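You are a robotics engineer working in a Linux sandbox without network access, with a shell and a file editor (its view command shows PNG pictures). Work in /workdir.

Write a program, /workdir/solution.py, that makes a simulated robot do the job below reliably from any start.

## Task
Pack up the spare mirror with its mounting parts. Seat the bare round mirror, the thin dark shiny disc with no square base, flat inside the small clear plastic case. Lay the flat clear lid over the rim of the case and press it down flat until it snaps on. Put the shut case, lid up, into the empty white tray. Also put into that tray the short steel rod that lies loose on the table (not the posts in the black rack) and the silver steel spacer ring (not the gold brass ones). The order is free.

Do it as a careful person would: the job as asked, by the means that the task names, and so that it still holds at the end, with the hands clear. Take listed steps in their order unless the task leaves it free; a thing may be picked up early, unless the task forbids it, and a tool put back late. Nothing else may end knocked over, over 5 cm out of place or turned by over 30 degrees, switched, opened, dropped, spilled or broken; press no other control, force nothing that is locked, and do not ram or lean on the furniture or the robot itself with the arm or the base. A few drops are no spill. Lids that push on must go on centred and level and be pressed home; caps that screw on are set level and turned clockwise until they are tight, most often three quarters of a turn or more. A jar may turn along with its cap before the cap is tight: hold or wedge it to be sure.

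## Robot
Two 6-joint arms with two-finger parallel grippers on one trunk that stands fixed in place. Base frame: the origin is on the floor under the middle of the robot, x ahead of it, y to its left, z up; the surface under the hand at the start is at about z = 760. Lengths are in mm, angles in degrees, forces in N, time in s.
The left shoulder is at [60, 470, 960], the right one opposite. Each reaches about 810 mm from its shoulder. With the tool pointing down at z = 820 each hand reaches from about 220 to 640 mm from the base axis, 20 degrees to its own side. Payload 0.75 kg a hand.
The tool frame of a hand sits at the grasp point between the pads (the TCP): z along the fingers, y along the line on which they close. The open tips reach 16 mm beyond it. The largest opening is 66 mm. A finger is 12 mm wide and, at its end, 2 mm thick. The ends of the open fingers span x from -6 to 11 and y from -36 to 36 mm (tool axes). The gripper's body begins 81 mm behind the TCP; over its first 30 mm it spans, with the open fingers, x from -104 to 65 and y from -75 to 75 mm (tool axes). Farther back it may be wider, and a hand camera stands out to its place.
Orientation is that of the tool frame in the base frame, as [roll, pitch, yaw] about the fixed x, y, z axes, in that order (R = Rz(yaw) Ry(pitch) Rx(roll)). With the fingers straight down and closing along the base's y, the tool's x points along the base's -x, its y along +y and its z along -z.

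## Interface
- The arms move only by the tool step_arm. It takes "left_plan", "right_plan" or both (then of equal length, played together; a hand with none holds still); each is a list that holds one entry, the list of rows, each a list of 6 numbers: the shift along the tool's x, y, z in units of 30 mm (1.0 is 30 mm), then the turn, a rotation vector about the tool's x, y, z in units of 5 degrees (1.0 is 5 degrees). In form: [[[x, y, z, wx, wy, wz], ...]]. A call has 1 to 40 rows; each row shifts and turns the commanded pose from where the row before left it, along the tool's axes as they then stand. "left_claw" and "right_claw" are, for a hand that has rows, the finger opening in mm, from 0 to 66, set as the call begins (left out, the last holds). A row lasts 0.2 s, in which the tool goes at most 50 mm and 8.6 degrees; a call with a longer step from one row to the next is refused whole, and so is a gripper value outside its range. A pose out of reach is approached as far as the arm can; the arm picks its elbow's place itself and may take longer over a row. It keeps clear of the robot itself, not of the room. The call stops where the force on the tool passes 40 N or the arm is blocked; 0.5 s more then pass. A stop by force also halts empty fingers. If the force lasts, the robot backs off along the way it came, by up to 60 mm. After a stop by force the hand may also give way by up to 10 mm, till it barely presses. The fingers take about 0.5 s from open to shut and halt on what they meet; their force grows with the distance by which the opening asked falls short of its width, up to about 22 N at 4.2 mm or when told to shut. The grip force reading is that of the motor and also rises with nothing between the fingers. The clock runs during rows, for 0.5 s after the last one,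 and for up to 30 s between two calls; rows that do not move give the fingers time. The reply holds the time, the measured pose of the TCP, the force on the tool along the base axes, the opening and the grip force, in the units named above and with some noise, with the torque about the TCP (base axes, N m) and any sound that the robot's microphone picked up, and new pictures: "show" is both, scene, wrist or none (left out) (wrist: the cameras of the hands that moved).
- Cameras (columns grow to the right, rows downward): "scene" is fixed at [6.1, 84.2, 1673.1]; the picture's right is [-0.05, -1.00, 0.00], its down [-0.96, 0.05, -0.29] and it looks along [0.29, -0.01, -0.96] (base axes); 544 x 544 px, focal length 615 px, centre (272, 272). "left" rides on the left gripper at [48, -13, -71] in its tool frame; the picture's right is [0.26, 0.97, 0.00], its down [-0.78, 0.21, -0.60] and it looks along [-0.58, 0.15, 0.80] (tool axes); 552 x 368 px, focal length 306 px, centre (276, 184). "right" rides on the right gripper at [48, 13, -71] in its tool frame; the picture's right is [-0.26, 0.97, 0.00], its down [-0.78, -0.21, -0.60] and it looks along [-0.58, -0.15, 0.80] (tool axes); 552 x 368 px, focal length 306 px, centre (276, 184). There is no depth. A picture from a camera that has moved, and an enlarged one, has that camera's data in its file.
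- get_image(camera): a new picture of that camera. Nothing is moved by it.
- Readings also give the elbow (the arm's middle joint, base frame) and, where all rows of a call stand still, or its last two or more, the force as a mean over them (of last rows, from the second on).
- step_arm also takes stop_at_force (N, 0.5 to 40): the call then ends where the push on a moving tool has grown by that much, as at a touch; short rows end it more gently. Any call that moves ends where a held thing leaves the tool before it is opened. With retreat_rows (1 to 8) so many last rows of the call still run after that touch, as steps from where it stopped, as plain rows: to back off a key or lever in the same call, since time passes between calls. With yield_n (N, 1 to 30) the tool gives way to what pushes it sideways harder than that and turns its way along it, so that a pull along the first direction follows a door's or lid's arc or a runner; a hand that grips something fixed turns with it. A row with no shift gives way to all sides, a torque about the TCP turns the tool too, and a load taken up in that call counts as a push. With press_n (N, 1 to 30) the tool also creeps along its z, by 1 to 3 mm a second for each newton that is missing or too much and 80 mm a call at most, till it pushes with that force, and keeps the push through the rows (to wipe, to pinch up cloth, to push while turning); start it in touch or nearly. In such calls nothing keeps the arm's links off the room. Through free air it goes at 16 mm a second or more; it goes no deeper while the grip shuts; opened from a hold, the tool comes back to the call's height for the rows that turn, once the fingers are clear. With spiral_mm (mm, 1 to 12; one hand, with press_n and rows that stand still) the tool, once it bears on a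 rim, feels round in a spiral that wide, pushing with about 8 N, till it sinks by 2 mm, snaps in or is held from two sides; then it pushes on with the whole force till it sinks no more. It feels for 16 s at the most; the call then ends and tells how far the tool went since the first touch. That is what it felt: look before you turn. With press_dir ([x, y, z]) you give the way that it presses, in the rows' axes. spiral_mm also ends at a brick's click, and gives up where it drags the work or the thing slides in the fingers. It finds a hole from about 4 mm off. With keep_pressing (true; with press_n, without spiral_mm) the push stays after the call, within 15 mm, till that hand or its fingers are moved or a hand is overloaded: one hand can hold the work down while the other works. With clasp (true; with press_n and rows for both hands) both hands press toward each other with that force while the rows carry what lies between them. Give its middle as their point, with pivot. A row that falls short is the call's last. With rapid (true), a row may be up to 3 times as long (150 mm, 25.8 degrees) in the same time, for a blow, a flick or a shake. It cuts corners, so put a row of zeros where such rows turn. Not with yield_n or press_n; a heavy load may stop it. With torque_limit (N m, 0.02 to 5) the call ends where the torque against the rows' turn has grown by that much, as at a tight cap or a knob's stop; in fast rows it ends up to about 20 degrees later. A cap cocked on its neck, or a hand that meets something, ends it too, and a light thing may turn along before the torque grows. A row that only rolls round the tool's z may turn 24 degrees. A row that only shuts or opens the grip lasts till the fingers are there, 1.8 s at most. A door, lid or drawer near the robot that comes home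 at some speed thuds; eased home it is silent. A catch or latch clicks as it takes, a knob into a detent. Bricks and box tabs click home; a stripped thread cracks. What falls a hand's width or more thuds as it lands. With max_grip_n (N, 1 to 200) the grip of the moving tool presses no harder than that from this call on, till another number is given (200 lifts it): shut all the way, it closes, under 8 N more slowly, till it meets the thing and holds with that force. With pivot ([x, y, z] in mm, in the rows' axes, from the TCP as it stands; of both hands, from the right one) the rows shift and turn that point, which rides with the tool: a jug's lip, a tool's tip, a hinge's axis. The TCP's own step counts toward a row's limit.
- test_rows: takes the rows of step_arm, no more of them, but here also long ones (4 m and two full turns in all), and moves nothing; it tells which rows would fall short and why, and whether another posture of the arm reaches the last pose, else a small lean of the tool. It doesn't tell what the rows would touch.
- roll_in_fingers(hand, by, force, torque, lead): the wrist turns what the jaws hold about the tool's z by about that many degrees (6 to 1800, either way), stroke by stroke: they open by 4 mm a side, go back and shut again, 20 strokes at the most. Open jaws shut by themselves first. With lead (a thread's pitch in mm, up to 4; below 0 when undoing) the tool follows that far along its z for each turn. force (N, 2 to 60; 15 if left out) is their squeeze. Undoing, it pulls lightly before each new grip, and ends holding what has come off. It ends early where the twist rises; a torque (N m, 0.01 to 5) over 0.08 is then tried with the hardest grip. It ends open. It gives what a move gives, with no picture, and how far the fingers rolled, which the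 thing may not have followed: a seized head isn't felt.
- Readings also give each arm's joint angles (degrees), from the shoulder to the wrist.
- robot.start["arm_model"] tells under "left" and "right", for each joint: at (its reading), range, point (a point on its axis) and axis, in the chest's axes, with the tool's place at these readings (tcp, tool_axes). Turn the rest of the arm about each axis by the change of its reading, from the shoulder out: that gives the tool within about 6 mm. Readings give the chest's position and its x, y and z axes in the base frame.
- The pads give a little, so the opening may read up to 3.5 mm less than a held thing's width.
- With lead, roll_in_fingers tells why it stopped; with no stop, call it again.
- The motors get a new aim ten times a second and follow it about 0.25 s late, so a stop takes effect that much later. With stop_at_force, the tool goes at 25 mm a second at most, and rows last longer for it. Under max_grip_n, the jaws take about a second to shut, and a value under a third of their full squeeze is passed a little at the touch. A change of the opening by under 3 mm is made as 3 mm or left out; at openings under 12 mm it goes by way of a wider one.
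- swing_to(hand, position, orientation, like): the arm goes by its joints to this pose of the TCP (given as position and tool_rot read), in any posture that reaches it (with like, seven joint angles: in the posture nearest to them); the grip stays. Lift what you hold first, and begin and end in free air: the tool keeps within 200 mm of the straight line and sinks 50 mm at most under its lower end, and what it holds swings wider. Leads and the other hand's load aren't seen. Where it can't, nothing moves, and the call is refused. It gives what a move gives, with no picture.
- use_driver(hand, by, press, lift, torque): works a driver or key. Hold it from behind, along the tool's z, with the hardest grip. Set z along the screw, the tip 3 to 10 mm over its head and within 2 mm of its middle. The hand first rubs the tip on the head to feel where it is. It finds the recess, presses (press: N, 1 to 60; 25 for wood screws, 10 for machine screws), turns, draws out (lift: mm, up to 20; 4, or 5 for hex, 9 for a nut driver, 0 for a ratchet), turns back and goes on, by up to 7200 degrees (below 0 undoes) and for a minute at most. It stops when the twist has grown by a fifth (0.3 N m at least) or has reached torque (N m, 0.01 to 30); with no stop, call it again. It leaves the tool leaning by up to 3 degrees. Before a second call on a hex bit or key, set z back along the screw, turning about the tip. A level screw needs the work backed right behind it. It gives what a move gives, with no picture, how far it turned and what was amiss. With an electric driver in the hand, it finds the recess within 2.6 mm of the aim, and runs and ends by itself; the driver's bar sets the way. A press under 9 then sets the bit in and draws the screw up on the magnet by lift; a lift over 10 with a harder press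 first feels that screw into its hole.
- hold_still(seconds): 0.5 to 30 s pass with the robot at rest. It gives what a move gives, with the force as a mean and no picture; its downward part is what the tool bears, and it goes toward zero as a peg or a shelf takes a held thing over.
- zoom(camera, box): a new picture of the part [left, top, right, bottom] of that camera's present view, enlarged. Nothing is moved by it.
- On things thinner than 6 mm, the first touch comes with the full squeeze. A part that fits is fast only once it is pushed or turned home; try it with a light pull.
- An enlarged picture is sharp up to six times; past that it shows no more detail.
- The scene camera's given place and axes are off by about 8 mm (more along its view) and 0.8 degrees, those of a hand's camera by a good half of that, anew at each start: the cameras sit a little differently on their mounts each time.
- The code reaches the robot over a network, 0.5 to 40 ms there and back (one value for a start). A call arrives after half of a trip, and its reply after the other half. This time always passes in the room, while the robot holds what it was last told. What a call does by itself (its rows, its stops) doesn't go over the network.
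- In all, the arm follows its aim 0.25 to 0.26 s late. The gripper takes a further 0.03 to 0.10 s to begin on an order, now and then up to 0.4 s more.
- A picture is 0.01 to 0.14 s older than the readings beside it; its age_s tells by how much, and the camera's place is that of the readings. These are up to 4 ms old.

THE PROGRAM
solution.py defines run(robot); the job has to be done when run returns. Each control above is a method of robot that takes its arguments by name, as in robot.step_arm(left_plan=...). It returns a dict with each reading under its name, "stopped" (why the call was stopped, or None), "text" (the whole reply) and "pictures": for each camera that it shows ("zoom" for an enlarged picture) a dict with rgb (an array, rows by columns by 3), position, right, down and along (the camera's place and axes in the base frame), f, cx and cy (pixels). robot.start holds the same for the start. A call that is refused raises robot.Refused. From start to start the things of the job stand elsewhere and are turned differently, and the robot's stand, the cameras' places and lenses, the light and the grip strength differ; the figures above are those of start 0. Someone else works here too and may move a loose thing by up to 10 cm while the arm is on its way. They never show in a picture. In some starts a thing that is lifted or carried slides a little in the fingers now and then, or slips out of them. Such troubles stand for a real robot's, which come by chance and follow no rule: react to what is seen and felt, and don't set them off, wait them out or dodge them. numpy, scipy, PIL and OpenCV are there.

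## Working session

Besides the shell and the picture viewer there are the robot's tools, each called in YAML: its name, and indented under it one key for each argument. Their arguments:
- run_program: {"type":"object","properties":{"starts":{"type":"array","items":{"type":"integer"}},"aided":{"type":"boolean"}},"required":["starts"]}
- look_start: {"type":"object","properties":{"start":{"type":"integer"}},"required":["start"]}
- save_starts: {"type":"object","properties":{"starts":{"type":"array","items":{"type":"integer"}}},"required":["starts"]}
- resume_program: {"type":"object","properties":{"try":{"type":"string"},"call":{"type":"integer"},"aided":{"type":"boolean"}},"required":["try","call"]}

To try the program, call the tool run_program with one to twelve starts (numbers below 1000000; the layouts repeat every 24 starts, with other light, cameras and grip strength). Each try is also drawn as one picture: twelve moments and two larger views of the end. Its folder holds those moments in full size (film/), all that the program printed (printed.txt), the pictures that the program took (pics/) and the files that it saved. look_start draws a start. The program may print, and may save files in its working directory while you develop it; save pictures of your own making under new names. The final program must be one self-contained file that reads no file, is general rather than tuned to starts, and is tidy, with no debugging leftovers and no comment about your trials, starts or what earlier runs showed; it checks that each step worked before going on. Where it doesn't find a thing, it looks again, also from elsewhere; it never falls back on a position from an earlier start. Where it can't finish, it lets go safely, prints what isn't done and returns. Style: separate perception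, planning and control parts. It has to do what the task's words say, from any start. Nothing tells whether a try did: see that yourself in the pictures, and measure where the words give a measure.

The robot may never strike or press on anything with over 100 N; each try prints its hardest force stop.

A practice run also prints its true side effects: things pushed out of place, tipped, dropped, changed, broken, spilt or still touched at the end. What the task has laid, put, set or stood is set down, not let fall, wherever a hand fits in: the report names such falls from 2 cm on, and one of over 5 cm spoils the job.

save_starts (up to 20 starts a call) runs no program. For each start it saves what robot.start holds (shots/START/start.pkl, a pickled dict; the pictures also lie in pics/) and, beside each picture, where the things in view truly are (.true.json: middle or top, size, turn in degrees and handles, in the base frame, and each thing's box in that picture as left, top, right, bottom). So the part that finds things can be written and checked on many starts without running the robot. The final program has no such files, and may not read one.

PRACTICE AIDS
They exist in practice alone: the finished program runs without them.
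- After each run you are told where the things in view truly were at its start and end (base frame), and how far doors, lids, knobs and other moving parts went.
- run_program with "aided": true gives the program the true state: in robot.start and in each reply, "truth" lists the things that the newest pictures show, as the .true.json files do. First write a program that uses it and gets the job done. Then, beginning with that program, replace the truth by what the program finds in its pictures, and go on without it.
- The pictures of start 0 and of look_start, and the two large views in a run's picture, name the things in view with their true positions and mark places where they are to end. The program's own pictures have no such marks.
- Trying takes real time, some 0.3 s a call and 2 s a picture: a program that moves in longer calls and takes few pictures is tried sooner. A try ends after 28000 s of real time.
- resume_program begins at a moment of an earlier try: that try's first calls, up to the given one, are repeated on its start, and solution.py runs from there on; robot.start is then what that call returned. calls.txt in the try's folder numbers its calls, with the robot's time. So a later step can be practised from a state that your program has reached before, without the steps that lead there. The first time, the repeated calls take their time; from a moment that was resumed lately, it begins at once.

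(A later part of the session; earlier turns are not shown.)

run_program:
  starts: [136,137,138,141,143,144,145,146,147,148,149,150]

```text
start 136: the program ran to its end; ended at 315 s after 200 calls; force stops 0; side effects: none; picture: runs/034_start136/film.png
truly, at the start (base frame, mm): round mirror middle [284.0, -119.0, 763.0], turned -135.0 degrees; edge case top [385.0, 4.0, 764.0], turned -28.0 degrees; clear optics case middle [385.0, 4.0, 771.0], turned -28.0 degrees; drying tray top [346.0, 167.0, 761.0], turned -7.0 degrees; steel post middle [304.0, 48.0, 766.0], turned 167.0 degrees; drying tray middle [346.0, 167.0, 769.0], turned -7.0 degrees; steel spacer middle [225.0, 179.0, 765.0], turned 40.0 degrees; lid middle [535.0, 385.0, 943.0], turned -90.0 degrees; lid middle [520.0, 210.0, 810.0], turned -90.0 degrees; deionised water bottle middle [535.0, 385.0, 854.0], turned -90.0 degrees; lab beaker middle [535.0, 290.0, 807.0], turned -90.0 degrees; crystal jar middle [520.0, 210.0, 786.0], turned -90.0 degrees; optics case lid middle [350.0, -140.0, 763.0], turned -90.0 degrees; thumbscrew middle [508.0, 133.0, 775.0], turned -90.0 degrees; thumbscrew middle [532.0, 110.0, 775.0], turned -90.0 degrees; thumbscrew middle [508.0, 87.0, 775.0], turned -90.0 degrees
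truly, at the end (base frame, mm): round mirror middle [376.0, 167.0, 771.0], turned 37.0 degrees; edge case top [375.0, 168.0, 768.0], turned 83.0 degrees; clear optics case middle [375.0, 168.0, 775.0], turned 83.0 degrees; drying tray top [346.0, 167.0, 761.0], turned -7.0 degrees; steel post middle [319.0, 199.0, 770.0], turned 83.0 degrees; drying tray middle [346.0, 167.0, 769.0], turned -7.0 degrees; steel spacer middle [313.0, 155.0, 769.0], turned 32.0 degrees; waveplate lever middle [564.0, -428.0, 854.0], turned to -0.0 degrees (shut 0.0, open 46.0); cured mirror middle [483.0, -400.0, 768.0], turned -98.0 degrees; hex key middle [485.0, -540.0, 762.0], turned -90.0 degrees; deionised water bottle middle [535.0, 385.0, 854.0], turned -90.0 degrees; upper mirror knob middle [517.0, -232.0, 862.0], turned to 0.0 degrees (shut 0.0, open 120.0); filter wheel middle [584.0, -618.0, 845.0], turned to 0.0 degrees (shut 0.0, open 270.0); lab beaker middle [535.0, 290.0, 807.0], turned -90.0 degrees; lower mirror knob middle [541.0, -208.0, 828.0], turned to 0.0 degrees (shut 0.0, open 120.0); optics case lid middle [375.0, 168.0, 787.0], turned -96.0 degrees
truly, parts that move: upper mirror knob turns from 0 (shut) to 120 (open) degrees: 0 at the start, 0 to 0 on the way, 0 at the end; lower mirror knob turns from 0 (shut) to 120 (open) degrees: 0 at the start, 0 to 0 on the way, 0 at the end; filter wheel turns from 0 (shut) to 270 (open) degrees: 0 at the start, 0 to 0 on the way, 0 at the end; waveplate lever turns from 0 (shut) to 46 (open) degrees: -0 at the start, -0 to -0 on the way, -0 at the end
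#18 the case is not where it was
#200 the job is done
calls 200 pics 64 cpu 22

start 137: the program ran to its end; ended at 339 s after 225 calls; force stops 0; side effects: none; picture: runs/034_start137/film.png
truly, at the start (base frame, mm): round mirror middle [285.0, 18.0, 763.0], turned -115.0 degrees; edge case top [350.0, 88.0, 764.0], turned -6.0 degrees; clear optics case middle [350.0, 88.0, 771.0], turned -6.0 degrees; drying tray top [295.0, 279.0, 761.0], turned 166.0 degrees; steel post middle [431.0, 67.0, 766.0], turned 119.0 degrees; drying tray middle [295.0, 279.0, 769.0], turned 166.0 degrees; steel spacer middle [227.0, 65.0, 765.0], turned -92.0 degrees; lid middle [535.0, 435.0, 943.0], turned -90.0 degrees; long optical post middle [510.0, 30.0, 803.0], turned -90.0 degrees; optics case lid middle [350.0, -90.0, 763.0], turned -90.0 degrees; short optical post middle [510.0, -10.0, 791.0], turned -90.0 degrees; post rack middle [510.0, -30.0, 773.0], turned -90.0 degrees; thumbscrew middle [508.0, 137.0, 775.0], turned -90.0 degrees; deionised water bottle middle [535.0, 435.0, 854.0], turned -90.0 degrees; upper mirror knob middle [517.0, -182.0, 862.0], turned to 0.0 degrees (shut 0.0, open 120.0); thumbscrew middle [532.0, 114.0, 775.0], turned -90.0 degrees
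truly, at the end (base frame, mm): round mirror middle [324.0, 274.0, 771.0], turned -100.0 degrees; edge case top [322.0, 272.0, 768.0], turned 76.0 degrees; clear optics case middle [322.0, 272.0, 775.0], turned 76.0 degrees; drying tray top [295.0, 279.0, 761.0], turned 166.0 degrees; steel post middle [256.0, 271.0, 770.0], turned 76.0 degrees; drying tray middle [295.0, 279.0, 769.0], turned 166.0 degrees; steel spacer middle [276.0, 301.0, 769.0], turned -106.0 degrees; deionised water bottle middle [535.0, 435.0, 854.0], turned -90.0 degrees; hex key middle [485.0, -490.0, 762.0], turned -90.0 degrees; waveplate lever middle [564.0, -378.0, 854.0], turned to -0.0 degrees (shut 0.0, open 46.0); optics case lid middle [322.0, 272.0, 787.0], turned -104.0 degrees; cured mirror middle [483.0, -350.0, 768.0], turned -98.0 degrees; filter wheel middle [584.0, -568.0, 845.0], turned to 0.0 degrees (shut 0.0, open 270.0); beam shutter middle [560.0, -642.0, 865.0], slid to 0.0 (shut 0.0, open 25.0); lab beaker middle [535.0, 340.0, 807.0], turned -90.0 degrees; upper mirror knob middle [517.0, -182.0, 862.0], turned to 0.0 degrees (shut 0.0, open 120.0)
truly, parts that move: upper mirror knob turns from 0 (shut) to 120 (open) degrees: 0 at the start, 0 to 0 on the way, 0 at the end; waveplate lever turns from 0 (shut) to 46 (open) degrees: -0 at the start, -0 to -0 on the way, -0 at the end; lower mirror knob turns from 0 (shut) to 120 (open) degrees: 0 at the start, 0 to 0 on the way, 0 at the end; filter wheel turns from 0 (shut) to 270 (open) degrees: 0 at the start, 0 to 0 on the way, 0 at the end; beam shutter slides from 0 (shut) to 25 (open) mm: 0 at the start, 0 to 0 on the way, 0 at the end
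#20 the case is not where it was
#225 the job is done
calls 225 pics 80 cpu 25

start 138: the program ran to its end; ended at 272 s after 179 calls; force stops 0; side effects: none; picture: runs/034_start138/film.png
truly, at the start (base frame, mm): round mirror middle [242.0, 12.0, 763.0], turned 46.0 degrees; edge case top [363.0, 0.0, 764.0], turned -19.0 degrees; clear optics case middle [363.0, 0.0, 771.0], turned -19.0 degrees; drying tray top [365.0, 279.0, 761.0], turned 98.0 degrees; steel post middle [448.0, 123.0, 766.0], turned -152.0 degrees; drying tray middle [365.0, 279.0, 769.0], turned 98.0 degrees; steel spacer middle [368.0, 169.0, 765.0], turned 86.0 degrees; lid middle [535.0, 385.0, 943.0], turned -90.0 degrees; long optical post middle [510.0, -20.0, 803.0], turned -90.0 degrees; optics case lid middle [350.0, -140.0, 763.0], turned -90.0 degrees; short optical post middle [510.0, -60.0, 791.0], turned -90.0 degrees; lid middle [520.0, 210.0, 810.0], turned -90.0 degrees; post rack middle [510.0, -80.0, 773.0], turned -90.0 degrees; deionised water bottle middle [535.0, 385.0, 854.0], turned -90.0 degrees; lab beaker middle [535.0, 290.0, 807.0], turned -90.0 degrees; thumbscrew middle [508.0, 87.0, 775.0], turned -90.0 degrees
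truly, at the end (base frame, mm): round mirror middle [369.0, 248.0, 771.0], turned 10.0 degrees; edge case top [370.0, 250.0, 768.0], turned 8.0 degrees; clear optics case middle [370.0, 250.0, 775.0], turned 8.0 degrees; drying tray top [365.0, 279.0, 761.0], turned 98.0 degrees; steel post middle [378.0, 313.0, 770.0], turned -172.0 degrees; drying tray middle [365.0, 279.0, 769.0], turned 98.0 degrees; steel spacer middle [343.0, 316.0, 769.0], turned 93.0 degrees; deionised water bottle middle [535.0, 385.0, 854.0], turned -90.0 degrees; waveplate lever middle [564.0, -428.0, 854.0], turned to -0.0 degrees (shut 0.0, open 46.0); cured mirror middle [483.0, -400.0, 768.0], turned -98.0 degrees; hex key middle [485.0, -540.0, 762.0], turned -90.0 degrees; optics case lid middle [370.0, 250.0, 787.0], turned -172.0 degrees; filter wheel middle [584.0, -618.0, 845.0], turned to 0.0 degrees (shut 0.0, open 270.0); lab beaker middle [535.0, 290.0, 807.0], turned -90.0 degrees; lower mirror knob middle [541.0, -208.0, 828.0], turned to 0.0 degrees (shut 0.0, open 120.0); lid middle [520.0, 210.0, 810.0], turned -90.0 degrees
truly, parts that move: lower mirror knob turns from 0 (shut) to 120 (open) degrees: 0 at the start, 0 to 0 on the way, 0 at the end; upper mirror knob turns from 0 (shut) to 120 (open) degrees: 0 at the start, 0 to 0 on the way, 0 at the end; waveplate lever turns from 0 (shut) to 46 (open) degrees: -0 at the start, -0 to -0 on the way, -0 at the end; filter wheel turns from 0 (shut) to 270 (open) degrees: 0 at the start, 0 to 0 on the way, 0 at the end
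#179 the job is done
calls 179 pics 55 cpu 16

start 141: the program ran to its end; ended at 469 s after 273 calls; force stops 0; side effects: none; picture: runs/034_start141/film.png
truly, at the start (base frame, mm): round mirror middle [246.0, 40.0, 763.0], turned 171.0 degrees; edge case top [336.0, -38.0, 764.0], turned 79.0 degrees; clear optics case middle [336.0, -38.0, 771.0], turned 79.0 degrees; drying tray top [360.0, 115.0, 761.0], turned 176.0 degrees; steel post middle [447.0, -51.0, 766.0], turned 103.0 degrees; drying tray middle [360.0, 115.0, 769.0], turned 176.0 degrees; steel spacer middle [223.0, -118.0, 765.0], turned -166.0 degrees; optics case lid middle [350.0, -190.0, 763.0], turned -90.0 degrees; long optical post middle [510.0, -70.0, 803.0], turned -90.0 degrees; short optical post middle [510.0, -110.0, 791.0], turned -90.0 degrees; upper mirror knob middle [517.0, -282.0, 862.0], turned to 0.0 degrees (shut 0.0, open 120.0); post rack middle [510.0, -130.0, 773.0], turned -90.0 degrees; lower mirror knob middle [541.0, -258.0, 828.0], turned to 0.0 degrees (shut 0.0, open 120.0); thumbscrew middle [508.0, 37.0, 775.0], turned -90.0 degrees; thumbscrew middle [532.0, 14.0, 775.0], turned -90.0 degrees; lid middle [520.0, 160.0, 810.0], turned -90.0 degrees
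truly, at the end (base frame, mm): round mirror middle [387.0, 109.0, 771.0], turned 17.0 degrees; edge case top [389.0, 109.0, 768.0], turned -93.0 degrees; clear optics case middle [389.0, 109.0, 775.0], turned -93.0 degrees; drying tray top [360.0, 115.0, 761.0], turned 176.0 degrees; steel post middle [328.0, 94.0, 770.0], turned 86.0 degrees; drying tray middle [360.0, 115.0, 769.0], turned 176.0 degrees; steel spacer middle [338.0, 134.0, 769.0], turned -168.0 degrees; waveplate lever middle [563.0, -479.0, 854.0], turned to -0.0 degrees (shut 0.0, open 46.0); cured mirror middle [483.0, -450.0, 768.0], turned -98.0 degrees; upper mirror knob middle [517.0, -282.0, 862.0], turned to 0.0 degrees (shut 0.0, open 120.0); hex key middle [485.0, -590.0, 762.0], turned -90.0 degrees; deionised water bottle middle [535.0, 335.0, 854.0], turned -90.0 degrees; lower mirror knob middle [541.0, -258.0, 828.0], turned to 0.0 degrees (shut 0.0, open 120.0); filter wheel middle [584.0, -668.0, 845.0], turned to 0.0 degrees (shut 0.0, open 270.0); lab beaker middle [535.0, 240.0, 807.0], turned -90.0 degrees; lid middle [520.0, 160.0, 810.0], turned -90.0 degrees
truly, parts that move: upper mirror knob turns from 0 (shut) to 120 (open) degrees: 0 at the start, 0 to 0 on the way, 0 at the end; lower mirror knob turns from 0 (shut) to 120 (open) degrees: 0 at the start, 0 to 0 on the way, 0 at the end; waveplate lever turns from 0 (shut) to 46 (open) degrees: -0 at the start, -0 to -0 on the way, -0 at the end; filter wheel turns from 0 (shut) to 270 (open) degrees: 0 at the start, 0 to 0 on the way, 0 at the end
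#160 the spacer ring is not where it was
#273 the job is done
calls 273 pics 79 cpu 27

start 143: the program ran to its end; ended at 328 s after 199 calls; force stops 0; side effects: none; picture: runs/034_start143/film.png
truly, at the start (base frame, mm): round mirror middle [294.0, -57.0, 763.0], turned 159.0 degrees; edge case top [350.0, -20.0, 764.0], turned -90.0 degrees; clear optics case middle [350.0, -20.0, 771.0], turned -90.0 degrees; drying tray top [307.0, 190.0, 761.0], turned -152.0 degrees; steel post middle [433.0, 30.0, 766.0], turned 23.0 degrees; drying tray middle [307.0, 190.0, 769.0], turned -152.0 degrees; steel spacer middle [285.0, 58.0, 765.0], turned -179.0 degrees; lid middle [520.0, 210.0, 810.0], turned -90.0 degrees; optics case lid middle [350.0, -140.0, 763.0], turned -90.0 degrees; long optical post middle [510.0, -20.0, 803.0], turned -90.0 degrees; crystal jar middle [520.0, 210.0, 786.0], turned -90.0 degrees; upper mirror knob middle [517.0, -232.0, 862.0], turned to 0.0 degrees (shut 0.0, open 120.0); short optical post middle [510.0, -60.0, 791.0], turned -90.0 degrees; thumbscrew middle [508.0, 133.0, 775.0], turned -90.0 degrees; lab beaker middle [535.0, 290.0, 807.0], turned -90.0 degrees; thumbscrew middle [508.0, 87.0, 775.0], turned -90.0 degrees
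truly, at the end (base frame, mm): round mirror middle [275.0, 174.0, 771.0], turned -108.0 degrees; edge case top [281.0, 173.0, 768.0], turned -62.0 degrees; clear optics case middle [281.0, 173.0, 775.0], turned -62.0 degrees; drying tray top [308.0, 188.0, 761.0], turned -152.0 degrees; steel post middle [324.0, 222.0, 770.0], turned 119.0 degrees; drying tray middle [308.0, 188.0, 769.0], turned -152.0 degrees; steel spacer middle [335.0, 184.0, 769.0], turned -151.0 degrees; waveplate lever middle [564.0, -428.0, 854.0], turned to -0.0 degrees (shut 0.0, open 46.0); cured mirror middle [483.0, -400.0, 768.0], turned -98.0 degrees; deionised water bottle middle [535.0, 385.0, 854.0], turned -90.0 degrees; hex key middle [485.0, -540.0, 762.0], turned -90.0 degrees; filter wheel middle [584.0, -618.0, 845.0], turned to 0.0 degrees (shut 0.0, open 270.0); beam shutter middle [560.0, -692.0, 865.0], slid to 0.0 (shut 0.0, open 25.0); lab beaker middle [535.0, 290.0, 807.0], turned -90.0 degrees; optics case lid middle [281.0, 173.0, 787.0], turned 119.0 degrees; lid middle [520.0, 210.0, 810.0], turned -90.0 degrees
truly, parts that move: upper mirror knob turns from 0 (shut) to 120 (open) degrees: 0 at the start, 0 to 0 on the way, 0 at the end; lower mirror knob turns from 0 (shut) to 120 (open) degrees: 0 at the start, 0 to 0 on the way, 0 at the end; waveplate lever turns from 0 (shut) to 46 (open) degrees: -0 at the start, -0 to -0 on the way, -0 at the end; filter wheel turns from 0 (shut) to 270 (open) degrees: 0 at the start, 0 to 0 on the way, 0 at the end; beam shutter slides from 0 (shut) to 25 (open) mm: 0 at the start, 0 to 0 on the way, 0 at the end
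#17 the case is not where it was
#199 the job is done
calls 199 pics 61 cpu 21

start 144: the program ran to its end; ended at 283 s after 179 calls; force stops 0; side effects: none; picture: runs/034_start144/film.png
truly, at the start (base frame, mm): round mirror middle [259.0, -66.0, 763.0], turned -166.0 degrees; edge case top [337.0, 15.0, 764.0], turned -5.0 degrees; clear optics case middle [337.0, 15.0, 771.0], turned -5.0 degrees; drying tray top [353.0, 292.0, 761.0], turned -178.0 degrees; steel post middle [357.0, 162.0, 766.0], turned 91.0 degrees; drying tray middle [353.0, 292.0, 769.0], turned -178.0 degrees; steel spacer middle [225.0, 101.0, 765.0], turned -66.0 degrees; lid middle [535.0, 385.0, 943.0], turned -90.0 degrees; optics case lid middle [350.0, -140.0, 763.0], turned -90.0 degrees; long optical post middle [510.0, -20.0, 803.0], turned -90.0 degrees; deionised water bottle middle [535.0, 385.0, 854.0], turned -90.0 degrees; short optical post middle [510.0, -60.0, 791.0], turned -90.0 degrees; upper mirror knob middle [517.0, -232.0, 862.0], turned to 0.0 degrees (shut 0.0, open 120.0); post rack middle [510.0, -80.0, 773.0], turned -90.0 degrees; lab beaker middle [535.0, 290.0, 807.0], turned -90.0 degrees; lid middle [520.0, 210.0, 810.0], turned -90.0 degrees
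truly, at the end (base frame, mm): round mirror middle [384.0, 295.0, 771.0], turned -13.0 degrees; edge case top [380.0, 296.0, 768.0], turned 3.0 degrees; clear optics case middle [380.0, 296.0, 775.0], turned 3.0 degrees; drying tray top [354.0, 287.0, 761.0], turned -177.0 degrees; steel post middle [312.0, 317.0, 770.0], turned 93.0 degrees; drying tray middle [354.0, 287.0, 769.0], turned -177.0 degrees; steel spacer middle [314.0, 270.0, 769.0], turned -63.0 degrees; lid middle [535.0, 385.0, 943.0], turned -90.0 degrees; optics case lid middle [380.0, 296.0, 787.0], turned -177.0 degrees; deionised water bottle middle [535.0, 385.0, 854.0], turned -90.0 degrees; waveplate lever middle [564.0, -429.0, 854.0], turned to -0.0 degrees (shut 0.0, open 46.0); cured mirror middle [483.0, -400.0, 768.0], turned -98.0 degrees; hex key middle [485.0, -540.0, 762.0], turned -90.0 degrees; upper mirror knob middle [517.0, -232.0, 862.0], turned to 0.0 degrees (shut 0.0, open 120.0); filter wheel middle [584.0, -618.0, 845.0], turned to 0.0 degrees (shut 0.0, open 270.0); beam shutter middle [560.0, -692.0, 865.0], slid to 0.0 (shut 0.0, open 25.0)
truly, parts that move: upper mirror knob turns from 0 (shut) to 120 (open) degrees: 0 at the start, 0 to 0 on the way, 0 at the end; waveplate lever turns from 0 (shut) to 46 (open) degrees: -0 at the start, -0 to -0 on the way, -0 at the end; filter wheel turns from 0 (shut) to 270 (open) degrees: 0 at the start, 0 to 0 on the way, 0 at the end; lower mirror knob turns from 0 (shut) to 120 (open) degrees: 0 at the start, 0 to 0 on the way, 0 at the end; beam shutter slides from 0 (shut) to 25 (open) mm: 0 at the start, 0 to 0 on the way, 0 at the end
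#179 the job is done
calls 179 pics 53 cpu 18

start 145: the program ran to its end; ended at 274 s after 173 calls; force stops 0; side effects: none; picture: runs/034_start145/film.png
truly, at the start (base frame, mm): round mirror middle [229.0, -42.0, 763.0], turned 43.0 degrees; edge case top [318.0, -22.0, 764.0], turned -25.0 degrees; clear optics case middle [318.0, -22.0, 771.0], turned -25.0 degrees; drying tray top [281.0, 209.0, 761.0], turned -121.0 degrees; steel post middle [416.0, 19.0, 766.0], turned -70.0 degrees; drying tray middle [281.0, 209.0, 769.0], turned -121.0 degrees; steel spacer middle [340.0, 49.0, 765.0], turned 122.0 degrees; lid middle [535.0, 385.0, 943.0], turned -90.0 degrees; deionised water bottle middle [535.0, 385.0, 854.0], turned -90.0 degrees; lab beaker middle [535.0, 290.0, 807.0], turned -90.0 degrees; lid middle [520.0, 210.0, 810.0], turned -90.0 degrees; crystal jar middle [520.0, 210.0, 786.0], turned -90.0 degrees; thumbscrew middle [508.0, 133.0, 775.0], turned -90.0 degrees; acrylic cleaner dish middle [621.0, 263.0, 772.0], turned -90.0 degrees; optics case lid middle [350.0, -140.0, 763.0], turned -90.0 degrees; thumbscrew middle [532.0, 110.0, 775.0], turned -90.0 degrees
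truly, at the end (base frame, mm): round mirror middle [266.0, 184.0, 771.0], turned 102.0 degrees; edge case top [266.0, 185.0, 768.0], turned -31.0 degrees; clear optics case middle [266.0, 185.0, 775.0], turned -31.0 degrees; drying tray top [281.0, 209.0, 761.0], turned -121.0 degrees; steel post middle [320.0, 224.0, 770.0], turned 149.0 degrees; drying tray middle [281.0, 209.0, 769.0], turned -121.0 degrees; steel spacer middle [287.0, 252.0, 769.0], turned 45.0 degrees; waveplate lever middle [564.0, -428.0, 854.0], turned to -0.0 degrees (shut 0.0, open 46.0); cured mirror middle [483.0, -400.0, 768.0], turned -98.0 degrees; hex key middle [485.0, -540.0, 762.0], turned -90.0 degrees; upper mirror knob middle [517.0, -232.0, 862.0], turned to 0.0 degrees (shut 0.0, open 120.0); filter wheel middle [584.0, -618.0, 845.0], turned to 0.0 degrees (shut 0.0, open 270.0); optics case lid middle [266.0, 185.0, 787.0], turned 150.0 degrees
truly, parts that move: upper mirror knob turns from 0 (shut) to 120 (open) degrees: 0 at the start, 0 to 0 on the way, 0 at the end; lower mirror knob turns from 0 (shut) to 120 (open) degrees: 0 at the start, 0 to 0 on the way, 0 at the end; filter wheel turns from 0 (shut) to 270 (open) degrees: 0 at the start, 0 to 0 on the way, 0 at the end; waveplate lever turns from 0 (shut) to 46 (open) degrees: -0 at the start, -0 to -0 on the way, -0 at the end
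#173 the job is done
calls 173 pics 47 cpu 15

start 146: the program ran to its end; ended at 435 s after 256 calls; force stops 0; side effects: none; picture: runs/034_start146/film.png
truly, at the start (base frame, mm): round mirror middle [229.0, -107.0, 763.0], turned -37.0 degrees; edge case top [339.0, 78.0, 764.0], turned -126.0 degrees; clear optics case middle [339.0, 78.0, 771.0], turned -126.0 degrees; drying tray top [392.0, 219.0, 761.0], turned 86.0 degrees; steel post middle [448.0, -49.0, 766.0], turned -60.0 degrees; drying tray middle [392.0, 219.0, 769.0], turned 86.0 degrees; steel spacer middle [278.0, 3.0, 765.0], turned 41.0 degrees; lid middle [520.0, 210.0, 810.0], turned -90.0 degrees; lid middle [535.0, 385.0, 943.0], turned -90.0 degrees; crystal jar middle [520.0, 210.0, 786.0], turned -90.0 degrees; lab beaker middle [535.0, 290.0, 807.0], turned -90.0 degrees; thumbscrew middle [508.0, 133.0, 775.0], turned -90.0 degrees; deionised water bottle middle [535.0, 385.0, 854.0], turned -90.0 degrees; thumbscrew middle [508.0, 87.0, 775.0], turned -90.0 degrees; thumbscrew middle [532.0, 110.0, 775.0], turned -90.0 degrees; screw tray middle [520.0, 100.0, 771.0], turned -90.0 degrees
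truly, at the end (base frame, mm): round mirror middle [394.0, 253.0, 771.0], turned 48.0 degrees; edge case top [395.0, 247.0, 768.0], turned 175.0 degrees; clear optics case middle [395.0, 247.0, 775.0], turned 175.0 degrees; drying tray top [393.0, 219.0, 761.0], turned 86.0 degrees; steel post middle [411.0, 185.0, 770.0], turned -5.0 degrees; drying tray middle [393.0, 219.0, 769.0], turned 86.0 degrees; steel spacer middle [372.0, 179.0, 769.0], turned 84.0 degrees; waveplate lever middle [564.0, -429.0, 854.0], turned to -0.0 degrees (shut 0.0, open 46.0); cured mirror middle [483.0, -400.0, 768.0], turned -98.0 degrees; hex key middle [485.0, -540.0, 762.0], turned -90.0 degrees; upper mirror knob middle [517.0, -232.0, 862.0], turned to 0.0 degrees (shut 0.0, open 120.0); optics case lid middle [395.0, 247.0, 787.0], turned 176.0 degrees; filter wheel middle [584.0, -618.0, 845.0], turned to 0.0 degrees (shut 0.0, open 270.0); lab beaker middle [535.0, 290.0, 807.0], turned -90.0 degrees; lower mirror knob middle [541.0, -208.0, 828.0], turned to 0.0 degrees (shut 0.0, open 120.0); lid middle [520.0, 210.0, 810.0], turned -90.0 degrees
truly, parts that move: upper mirror knob turns from 0 (shut) to 120 (open) degrees: 0 at the start, 0 to 0 on the way, 0 at the end; lower mirror knob turns from 0 (shut) to 120 (open) degrees: 0 at the start, 0 to 0 on the way, 0 at the end; filter wheel turns from 0 (shut) to 270 (open) degrees: 0 at the start, 0 to 0 on the way, 0 at the end; beam shutter slides from 0 (shut) to 25 (open) mm: 0 at the start, 0 to 0 on the way, 0 at the end; waveplate lever turns from 0 (shut) to 46 (open) degrees: -0 at the start, -0 to -0 on the way, -0 at the end
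#97 the mirror does not show in the case
#256 the job is done
calls 256 pics 77 cpu 26

start 147: the program ran to its end; ended at 282 s after 171 calls; force stops 0; side effects: none; picture: runs/034_start147/film.png
truly, at the start (base frame, mm): round mirror middle [258.0, -41.0, 763.0], turned 149.0 degrees; edge case top [386.0, -26.0, 764.0], turned -102.0 degrees; clear optics case middle [386.0, -26.0, 771.0], turned -102.0 degrees; drying tray top [327.0, 306.0, 761.0], turned 65.0 degrees; steel post middle [456.0, 186.0, 766.0], turned 174.0 degrees; drying tray middle [327.0, 306.0, 769.0], turned 65.0 degrees; steel spacer middle [349.0, 55.0, 765.0], turned 172.0 degrees; long optical post middle [510.0, -20.0, 803.0], turned -90.0 degrees; lid middle [535.0, 385.0, 943.0], turned -90.0 degrees; optics case lid middle [350.0, -140.0, 763.0], turned -90.0 degrees; short optical post middle [510.0, -60.0, 791.0], turned -90.0 degrees; post rack middle [510.0, -80.0, 773.0], turned -90.0 degrees; thumbscrew middle [508.0, 87.0, 775.0], turned -90.0 degrees; lid middle [520.0, 210.0, 810.0], turned -90.0 degrees; thumbscrew middle [532.0, 64.0, 775.0], turned -90.0 degrees; deionised water bottle middle [535.0, 385.0, 854.0], turned -90.0 degrees
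truly, at the end (base frame, mm): round mirror middle [342.0, 331.0, 771.0], turned -162.0 degrees; edge case top [341.0, 330.0, 768.0], turned 155.0 degrees; clear optics case middle [341.0, 330.0, 775.0], turned 155.0 degrees; drying tray top [327.0, 306.0, 761.0], turned 64.0 degrees; steel post middle [331.0, 269.0, 770.0], turned 155.0 degrees; drying tray middle [327.0, 306.0, 769.0], turned 64.0 degrees; steel spacer middle [295.0, 277.0, 769.0], turned -109.0 degrees; lid middle [535.0, 385.0, 943.0], turned -90.0 degrees; optics case lid middle [341.0, 330.0, 787.0], turned 155.0 degrees; deionised water bottle middle [535.0, 385.0, 854.0], turned -90.0 degrees; waveplate lever middle [564.0, -428.0, 854.0], turned to -0.0 degrees (shut 0.0, open 46.0); cured mirror middle [483.0, -400.0, 768.0], turned -98.0 degrees; hex key middle [485.0, -540.0, 762.0], turned -90.0 degrees; upper mirror knob middle [517.0, -232.0, 862.0], turned to 0.0 degrees (shut 0.0, open 120.0); filter wheel middle [584.0, -618.0, 845.0], turned to 0.0 degrees (shut 0.0, open 270.0); lab beaker middle [535.0, 290.0, 807.0], turned -90.0 degrees
truly, parts that move: upper mirror knob turns from 0 (shut) to 120 (open) degrees: 0 at the start, 0 to 0 on the way, 0 at the end; lower mirror knob turns from 0 (shut) to 120 (open) degrees: 0 at the start, 0 to 0 on the way, 0 at the end; waveplate lever turns from 0 (shut) to 46 (open) degrees: -0 at the start, -0 to -0 on the way, -0 at the end; filter wheel turns from 0 (shut) to 270 (open) degrees: 0 at the start, 0 to 0 on the way, 0 at the end
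#171 the job is done
calls 171 pics 53 cpu 16

start 148: the program ran to its end; ended at 278 s after 181 calls; force stops 0; side effects: none; picture: runs/034_start148/film.png
truly, at the start (base frame, mm): round mirror middle [225.0, -63.0, 763.0], turned -105.0 degrees; edge case top [378.0, -26.0, 764.0], turned -163.0 degrees; clear optics case middle [378.0, -26.0, 771.0], turned -163.0 degrees; drying tray top [393.0, 250.0, 761.0], turned 12.0 degrees; steel post middle [293.0, 143.0, 766.0], turned -174.0 degrees; drying tray middle [393.0, 250.0, 769.0], turned 12.0 degrees; steel spacer middle [391.0, 133.0, 765.0], turned -174.0 degrees; lid middle [535.0, 385.0, 943.0], turned -90.0 degrees; deionised water bottle middle [535.0, 385.0, 854.0], turned -90.0 degrees; optics case lid middle [350.0, -140.0, 763.0], turned -90.0 degrees; long optical post middle [510.0, -20.0, 803.0], turned -90.0 degrees; lab beaker middle [535.0, 290.0, 807.0], turned -90.0 degrees; lid middle [520.0, 210.0, 810.0], turned -90.0 degrees; short optical post middle [510.0, -60.0, 791.0], turned -90.0 degrees; upper mirror knob middle [517.0, -232.0, 862.0], turned to 0.0 degrees (shut 0.0, open 120.0); post rack middle [510.0, -80.0, 773.0], turned -90.0 degrees
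truly, at the end (base frame, mm): round mirror middle [367.0, 244.0, 771.0], turned -109.0 degrees; edge case top [367.0, 244.0, 768.0], turned 102.0 degrees; clear optics case middle [367.0, 244.0, 775.0], turned 102.0 degrees; drying tray top [393.0, 250.0, 761.0], turned 12.0 degrees; steel post middle [430.0, 233.0, 770.0], turned -78.0 degrees; drying tray middle [393.0, 250.0, 769.0], turned 12.0 degrees; steel spacer middle [413.0, 272.0, 769.0], turned 138.0 degrees; lid middle [535.0, 385.0, 943.0], turned -90.0 degrees; waveplate lever middle [564.0, -429.0, 854.0], turned to -0.0 degrees (shut 0.0, open 46.0); deionised water bottle middle [535.0, 385.0, 854.0], turned -90.0 degrees; cured mirror middle [483.0, -400.0, 768.0], turned -98.0 degrees; hex key middle [485.0, -540.0, 762.0], turned -90.0 degrees; optics case lid middle [367.0, 244.0, 787.0], turned 102.0 degrees; upper mirror knob middle [517.0, -232.0, 862.0], turned to 0.0 degrees (shut 0.0, open 120.0); filter wheel middle [584.0, -618.0, 845.0], turned to 0.0 degrees (shut 0.0, open 270.0); beam shutter middle [560.0, -692.0, 865.0], slid to 0.0 (shut 0.0, open 25.0)
truly, parts that move: upper mirror knob turns from 0 (shut) to 120 (open) degrees: 0 at the start, 0 to 0 on the way, 0 at the end; lower mirror knob turns from 0 (shut) to 120 (open) degrees: 0 at the start, 0 to 0 on the way, 0 at the end; waveplate lever turns from 0 (shut) to 46 (open) degrees: -0 at the start, -0 to -0 on the way, -0 at the end; filter wheel turns from 0 (shut) to 270 (open) degrees: 0 at the start, 0 to 0 on the way, 0 at the end; beam shutter slides from 0 (shut) to 25 (open) mm: 0 at the start, 0 to 0 on the way, 0 at the end
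#181 the job is done
calls 181 pics 56 cpu 19

start 149: the program ran to its end; ended at 277 s after 177 calls; force stops 0; side effects: none; picture: runs/034_start149/film.png
truly, at the start (base frame, mm): round mirror middle [317.0, -63.0, 763.0], turned 11.0 degrees; edge case top [404.0, -46.0, 764.0], turned 67.0 degrees; clear optics case middle [404.0, -46.0, 771.0], turned 67.0 degrees; drying tray top [362.0, 221.0, 761.0], turned 158.0 degrees; steel post middle [352.0, 60.0, 766.0], turned -100.0 degrees; drying tray middle [362.0, 221.0, 769.0], turned 158.0 degrees; steel spacer middle [280.0, 62.0, 765.0], turned 27.0 degrees; lid middle [535.0, 385.0, 943.0], turned -90.0 degrees; lid middle [520.0, 210.0, 810.0], turned -90.0 degrees; crystal jar middle [520.0, 210.0, 786.0], turned -90.0 degrees; lab beaker middle [535.0, 290.0, 807.0], turned -90.0 degrees; optics case lid middle [350.0, -140.0, 763.0], turned -90.0 degrees; deionised water bottle middle [535.0, 385.0, 854.0], turned -90.0 degrees; thumbscrew middle [508.0, 133.0, 775.0], turned -90.0 degrees; thumbscrew middle [508.0, 87.0, 775.0], turned -90.0 degrees; thumbscrew middle [532.0, 110.0, 775.0], turned -90.0 degrees
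truly, at the end (base frame, mm): round mirror middle [335.0, 236.0, 771.0], turned -56.0 degrees; edge case top [337.0, 236.0, 768.0], turned -23.0 degrees; clear optics case middle [337.0, 236.0, 775.0], turned -23.0 degrees; drying tray top [362.0, 221.0, 761.0], turned 158.0 degrees; steel post middle [411.0, 232.0, 770.0], turned -112.0 degrees; drying tray middle [362.0, 221.0, 769.0], turned 158.0 degrees; steel spacer middle [385.0, 192.0, 769.0], turned -24.0 degrees; deionised water bottle middle [535.0, 385.0, 854.0], turned -90.0 degrees; waveplate lever middle [564.0, -429.0, 854.0], turned to -0.0 degrees (shut 0.0, open 46.0); cured mirror middle [483.0, -400.0, 768.0], turned -98.0 degrees; hex key middle [485.0, -540.0, 762.0], turned -90.0 degrees; optics case lid middle [337.0, 236.0, 787.0], turned 158.0 degrees; filter wheel middle [584.0, -618.0, 845.0], turned to 0.0 degrees (shut 0.0, open 270.0); lab beaker middle [535.0, 290.0, 807.0], turned -90.0 degrees; beam shutter middle [560.0, -692.0, 865.0], slid to 0.0 (shut 0.0, open 25.0); lid middle [520.0, 210.0, 810.0], turned -90.0 degrees
truly, parts that move: upper mirror knob turns from 0 (shut) to 120 (open) degrees: 0 at the start, 0 to 0 on the way, 0 at the end; lower mirror knob turns from 0 (shut) to 120 (open) degrees: 0 at the start, 0 to 0 on the way, 0 at the end; waveplate lever turns from 0 (shut) to 46 (open) degrees: -0 at the start, -0 to -0 on the way, -0 at the end; filter wheel turns from 0 (shut) to 270 (open) degrees: 0 at the start, 0 to 0 on the way, 0 at the end; beam shutter slides from 0 (shut) to 25 (open) mm: 0 at the start, 0 to 0 on the way, 0 at the end
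#177 the job is done
calls 177 pics 50 cpu 16

start 150: the program ran to its end; ended at 268 s after 171 calls; force stops 0; side effects: none; picture: runs/034_start150/film.png
truly, at the start (base frame, mm): round mirror middle [293.0, -100.0, 763.0], turned 147.0 degrees; edge case top [424.0, -81.0, 764.0], turned -93.0 degrees; clear optics case middle [424.0, -81.0, 771.0], turned -93.0 degrees; drying tray top [380.0, 182.0, 761.0], turned 168.0 degrees; steel post middle [357.0, 80.0, 766.0], turned 104.0 degrees; drying tray middle [380.0, 182.0, 769.0], turned 168.0 degrees; steel spacer middle [291.0, 23.0, 765.0], turned 114.0 degrees; lid middle [535.0, 385.0, 943.0], turned -90.0 degrees; lid middle [520.0, 210.0, 810.0], turned -90.0 degrees; lab beaker middle [535.0, 290.0, 807.0], turned -90.0 degrees; crystal jar middle [520.0, 210.0, 786.0], turned -90.0 degrees; optics case lid middle [350.0, -140.0, 763.0], turned -90.0 degrees; deionised water bottle middle [535.0, 385.0, 854.0], turned -90.0 degrees; thumbscrew middle [508.0, 133.0, 775.0], turned -90.0 degrees; thumbscrew middle [508.0, 87.0, 775.0], turned -90.0 degrees; screw tray middle [520.0, 100.0, 771.0], turned -90.0 degrees
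truly, at the end (base frame, mm): round mirror middle [354.0, 187.0, 771.0], turned 0.0 degrees; edge case top [353.0, 187.0, 768.0], turned -102.0 degrees; clear optics case middle [353.0, 187.0, 775.0], turned -102.0 degrees; drying tray top [380.0, 182.0, 761.0], turned 168.0 degrees; steel post middle [416.0, 199.0, 770.0], turned 78.0 degrees; drying tray middle [380.0, 182.0, 769.0], turned 168.0 degrees; steel spacer middle [415.0, 151.0, 769.0], turned -169.0 degrees; waveplate lever middle [564.0, -428.0, 854.0], turned to -0.0 degrees (shut 0.0, open 46.0); cured mirror middle [483.0, -400.0, 768.0], turned -98.0 degrees; hex key middle [485.0, -540.0, 762.0], turned -90.0 degrees; deionised water bottle middle [535.0, 385.0, 854.0], turned -90.0 degrees; upper mirror knob middle [517.0, -232.0, 862.0], turned to 0.0 degrees (shut 0.0, open 120.0); filter wheel middle [584.0, -618.0, 845.0], turned to 0.0 degrees (shut 0.0, open 270.0); beam shutter middle [560.0, -692.0, 865.0], slid to 0.0 (shut 0.0, open 25.0); lab beaker middle [535.0, 290.0, 807.0], turned -90.0 degrees; optics case lid middle [353.0, 187.0, 787.0], turned -102.0 degrees
truly, parts that move: upper mirror knob turns from 0 (shut) to 120 (open) degrees: 0 at the start, 0 to 0 on the way, 0 at the end; lower mirror knob turns from 0 (shut) to 120 (open) degrees: 0 at the start, 0 to 0 on the way, 0 at the end; filter wheel turns from 0 (shut) to 270 (open) degrees: 0 at the start, 0 to 0 on the way, 0 at the end; waveplate lever turns from 0 (shut) to 46 (open) degrees: -0 at the start, -0 to -0 on the way, -0 at the end; beam shutter slides from 0 (shut) to 25 (open) mm: 0 at the start, 0 to 0 on the way, 0 at the end
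#171 the job is done
calls 171 pics 55 cpu 15
```

```bash
cd /workdir && echo 141; sed -n '/PLAN lid/,$p' runs/034_start141/trace.txt | grep -v "{}" | cut -c1-150 | head -70; echo 146; sed -n '/PLAN mirror/,/seat/p' runs/034_start146/trace.txt | cut -c1-150
```

```text
141
#60 PLAN lid -> case right cost 0.9
#64   r sees lid: (345.5,-182.3,760.0 y90.1 t0.0) moved 0.5 s0.96 v1.00 hand (344.0,-210.5,801.5 y90.8 t1.3) 
#66   r sees lid: (345.2,-182.3,760.0 y90.3 t0.0) moved 0.3 s0.95 v1.00 hand (347.3,-189.5,770.0 y89.5 t0.4) 
#71   lowered 4>3.9/7N 2>2.9/4N 2>1.4/3N 0>-1.5/6N 0>-0.6/3N off [ 0.2 -0.6 -0.6 -0.3  0.  -0.1]
#72   grip w51.2
#74   held lid (7.1,-0.1,-1.8 y0.1 t0.4) w51.2 
#76   held lid (7.1,-0.1,-1.8 y-0.0 t0.2) w51.2 
#76   r sees case: (273.8,-0.3,760.0 y29.3 t0.0) moved 1.0 s0.93 v0.40 hand (329.9,-40.3,798.2 y30.7 t0.7) 
#79   is_just_there lid True
#79   is_gone mirror False
#79   through lid True (275.9,-0.4,760.1 y30.0 t0.0) moved 2.1 s0.98
#84   lowered 4>5.5/3N 4>4.5/-7N 2>2.6/4N 2>1.9/-6N 0>-0.2/6N off [ 0.7 -1.2 -0.2  0.  -0.  -0.2]
#87   seat False
#87 PLAN lid -> case left cost 0.0
#91   l sees lid: (276.3,-1.5,781.6 y30.0 t0.0) moved 0.2 s0.97 v1.00 hand (263.1,-7.1,795.9 y30.1 t1.9) 
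#93   l sees lid: (276.1,-1.4,781.6 y29.8 t0.0) moved 0.3 s0.95 v0.99 hand (271.4,-4.3,791.9 y30.0 t0.3) 
#95   lowered 4>1.6/6N 2>0.2/2N off [-0.4  0.7  0.2  0.   0.  -0.1]
#96   grip w51.2
#98   lifts_case False
#99   held lid (8.3,0.0,-3.0 y0.1 t1.6) w51.2 
#101   held lid (8.4,0.1,-3.1 y-0.0 t1.7) w51.2 
#101   l sees case: (274.4,-1.2,760.1 y30.5 t0.0) moved 1.7 s0.90 v0.33 hand (270.7,63.8,806.2 y29.8 t1.5) 
#104   is_just_there lid True
#104   is_gone mirror False
#104   through lid True (274.1,-1.0,760.1 y30.0 t0.0) moved 0.3 s0.96
#108   lowered 4>6.4/6N 4>4.2/5N 2>2.2/6N 0>-0.5/6N off [ 0.2  0.9 -0.5 -0.   0.1  0.3]
#111   seat True
#119   lowered 4>4.9/3N 4>2.6/-7N 2>1.1/2N 1>2.6/4N 0>0.6/4N 0>0.8/2N 0>0.4/9N off [ 0.3 -1.1  0.4 -0.  -0.  -0.2]
#123    {'heard': 'snap'}  F [-0.7, 0.3, 16.5] p [283.3, -11.3, 801.8]
#127   l sees case: (273.3,-0.5,760.1 y30.6 t0.0) moved 1.0 s0.98 v1.00 hand (263.0,-7.6,811.5 y30.2 t1.6) 
#127 PLAN case -> tray left cost 1.3
#129   l sees case: (273.2,-0.7,760.1 y30.9 t0.0) moved 0.3 s0.97 v1.00 hand (258.4,-7.7,804.7 y30.8 t0.1) 
#131   l sees case: (273.4,-0.5,760.0 y30.4 t0.0) moved 0.3 s0.93 v0.96 hand (272.1,-2.1,788.4 y30.9 t0.2) 
#135   lowered 4>1.7/3N 2>1.6/-6N 2>1.6/-7N 0>-0.9/4N off [-0.9  1.5 -0.9  0.2 -0.1 -0.1]
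#136   grip w49.1
#138   held case (0.1,0.0,-6.0 y0.0 t0.3) w49.1 
#140   held case (0.1,0.0,-6.0 y0.0 t0.3) w49.1 
#140   l sees tray: (353.9,123.4,760.0 y176.6 t0.0) kept 0.0 s1.00 v1.00 hand (359.1,142.9,808.0 y-93.6 t1.3) 
#143   held case (0.1,-0.0,-6.0 y0.0 t0.3) w49.1 
#143   is_gone tray False
#149   lowered 4>5.0/4N 2>0.6/4N 1>0.8/-8N 0>1.1/-6N 0>0.6/7N off [ 0.7 -1.   0.6 -0.3 -0.2  0.3]
#152   l sees case: (382.3,116.6,763.8 y-92.7 t0.0) moved 0.2 s0.95 v1.00 hand (384.1,134.3,809.5 y-93.4 t0.8) 
#152 PLAN spacer ring -> None right cost 0.0
#156   r sees spacer ring: NO hand (218.5,-114.9,798.1 y0.1 t1.5) 
#158   r sees spacer ring: NO hand (186.9,-116.8,820.9 y-0.3 t1.6) 
#160   r sees spacer ring: NO hand (204.7,-114.2,817.2 y25.3 t1.6) 
#160 !! the spacer ring is not where it was
#170   spot tray: (353.9,123.4,760.0 y176.7 t0.0) s1.00
#170   spot case: (383.1,117.3,763.8 y-92.7 t0.0) s1.00
#170   spot lid: (383.8,116.6,784.1 y-92.3 t0.0) s1.00
#170   spot rod: (441.6,-42.4,760.0 y13.7 t0.0) s1.00
#170   spot spacer ring: (247.2,-156.3,760.0 y0.0 t0.0) s1.00
#170   spot mirror: (382.7,116.9,767.8 y177.4 t0.0) s1.00
#170 PLAN spacer ring -> None right cost 0.0
#172   r sees spacer ring: (247.3,-156.0,760.0 y0.0 t0.0) moved 0.3 s1.00 v1.00 hand (247.1,-162.2,802.1 y0.1 t1.2) 
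#174   r sees spacer ring: (247.2,-156.0,759.9 y0.0 t0.0) moved 0.1 s0.93 v1.00 hand (247.4,-157.6,773.1 y-0.1 t0.4) 
#177   lowered 4>3.8/5N 4>7.4/-7N 2>-0.5/6N off [-1.2 -0.1 -0.5 -0.2  0.   0.2]
#178   grip w23.7
#181   held spacer ring (0.5,0.0,-1.6 y0.0 t0.3) w23.7 
#184   lowered 4>2.6/4N 2>0.5/3N off [ 0.9 -0.3  0.5 -0.1 -0.2 -0. ]
#187   r sees spacer ring: (246.6,-0.3,760.0 y-0.0 t0.0) moved 0.7 s1.00 v1.00 hand (245.4,0.5,808.2 y-0.0 t0.4) 
#187 PLAN spacer ring -> tray left cost 0.0
#191   l sees spacer ring: (246.6,0.2,759.9 y-0.0 t0.0) moved 0.4 s0.95 v1.00 hand (248.0,4.5,793.9 y0.1 t1.6) 
#193   l sees spacer ring: (246.5,-0.1,759.9 y-0.0 t0.0) moved 0.3 s0.94 v1.00 hand (246.6,2.1,772.9 y-0.2 t0.5) 
#197   lowered 4>4.6/5N 4>4.2/5N 2>1.1/4N 0>-1.5/5N off [-0.3  0.5 -1.5  0.1  0.   0.1]
#198   grip w23.5
#200   held spacer ring (0.1,0.0,-2.0 y0.0 t0.2) w23.5 
#202   held spacer ring (0.1,0.0,-2.0 y0.0 t0.2) w23.5 
#202   l sees tray: (353.9,123.4,760.0 y176.7 t0.0) kept 0.0 s1.00 v1.00 hand (296.4,154.9,804.7 y-3.8 t0.6) 
#205   held spacer ring (0.1,0.0,-2.0 y0.0 t0.2) w23.5 
146
#29 PLAN mirror -> case right cost 4.9
#35   r sees mirror: (221.0,-116.4,760.0 y0.0 t0.0) moved 0.3 s0.87 v1.00 hand (218.9,-117.9,803.8 y0.4 t0.3) 
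#37   r sees mirror: (220.5,-116.4,759.9 y0.0 t0.0) moved 0.4 s0.81 v1.00 hand (221.5,-117.1,770.4 y0.1 t0.1) 
#40   lowered 4>4.5/6N 2>2.0/6N 0>-0.3/6N off [-0.7  0.1 -0.3 -0.2  0.  -0.3]
#41   grip w24.0
#43   held mirror (-0.3,0.0,-1.0 y0.0 t0.2) w24.0 
#45   held mirror (-0.3,0.0,-1.0 y0.0 t0.2) w24.0 
#45   r sees case: (320.1,14.5,760.1 y-60.1 t0.0) moved 0.2 s0.96 v0.55 hand (312.3,-2.2,795.5 y30.5 t0.9) 
#49   held mirror (-0.3,0.0,-1.0 y0.0 t0.2) w24.0 
#49   is_gone case False
#55   lowered 4>3.3/5N 2>2.7/3N 2>-0.1/-7N 0>1.9/2N 0>-0.2/-7N off [-0.7  0.8 -0.2  0.1  0.2 -0.1]
#58   r sees mirror: (319.1,14.8,764.0 y29.8 t0.0) moved 0.5 s0.83 v1.00 hand (319.4,14.2,805.7 y29.6 t0.6) 
#58 PLAN lid -> case right cost 3.7
#60   r sees lid: (341.6,-150.2,760.0 y89.6 t0.0) moved 0.2 s0.90 v1.00 hand (342.3,-171.5,810.0 y89.5 t0.5) 
#62   r sees lid: (341.7,-150.2,760.0 y89.7 t0.0) moved 0.1 s0.89 v0.99 hand (341.9,-156.8,770.7 y89.5 t0.5) 
#65   lowered 4>4.0/4N 2>2.2/6N 0>0.5/6N off [-0.5  0.2  0.5  0.   0.1  0.1]
#66   grip w51.5
#68   held lid (8.5,-0.0,-1.0 y-0.0 t0.5) w51.5 
#70   held lid (8.7,0.0,-1.5 y-0.2 t1.0) w51.5 
#70   r sees case: (319.9,14.1,760.1 y-59.5 t0.0) moved 0.4 s0.98 v0.29 hand (271.6,-45.8,798.5 y-60.3 t0.1) 
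#73   is_just_there lid True
#73   is_gone mirror False
#73   through lid True (319.9,14.0,760.1 y-59.5 t0.0) moved 0.1 s0.96
#77   lowered 4>4.2/-5N 2>1.1/3N 0>1.5/1N 0>-0.8/5N off [ 0.  -0.  -0.8 -0.   0.1  0. ]
#80   seat False
```

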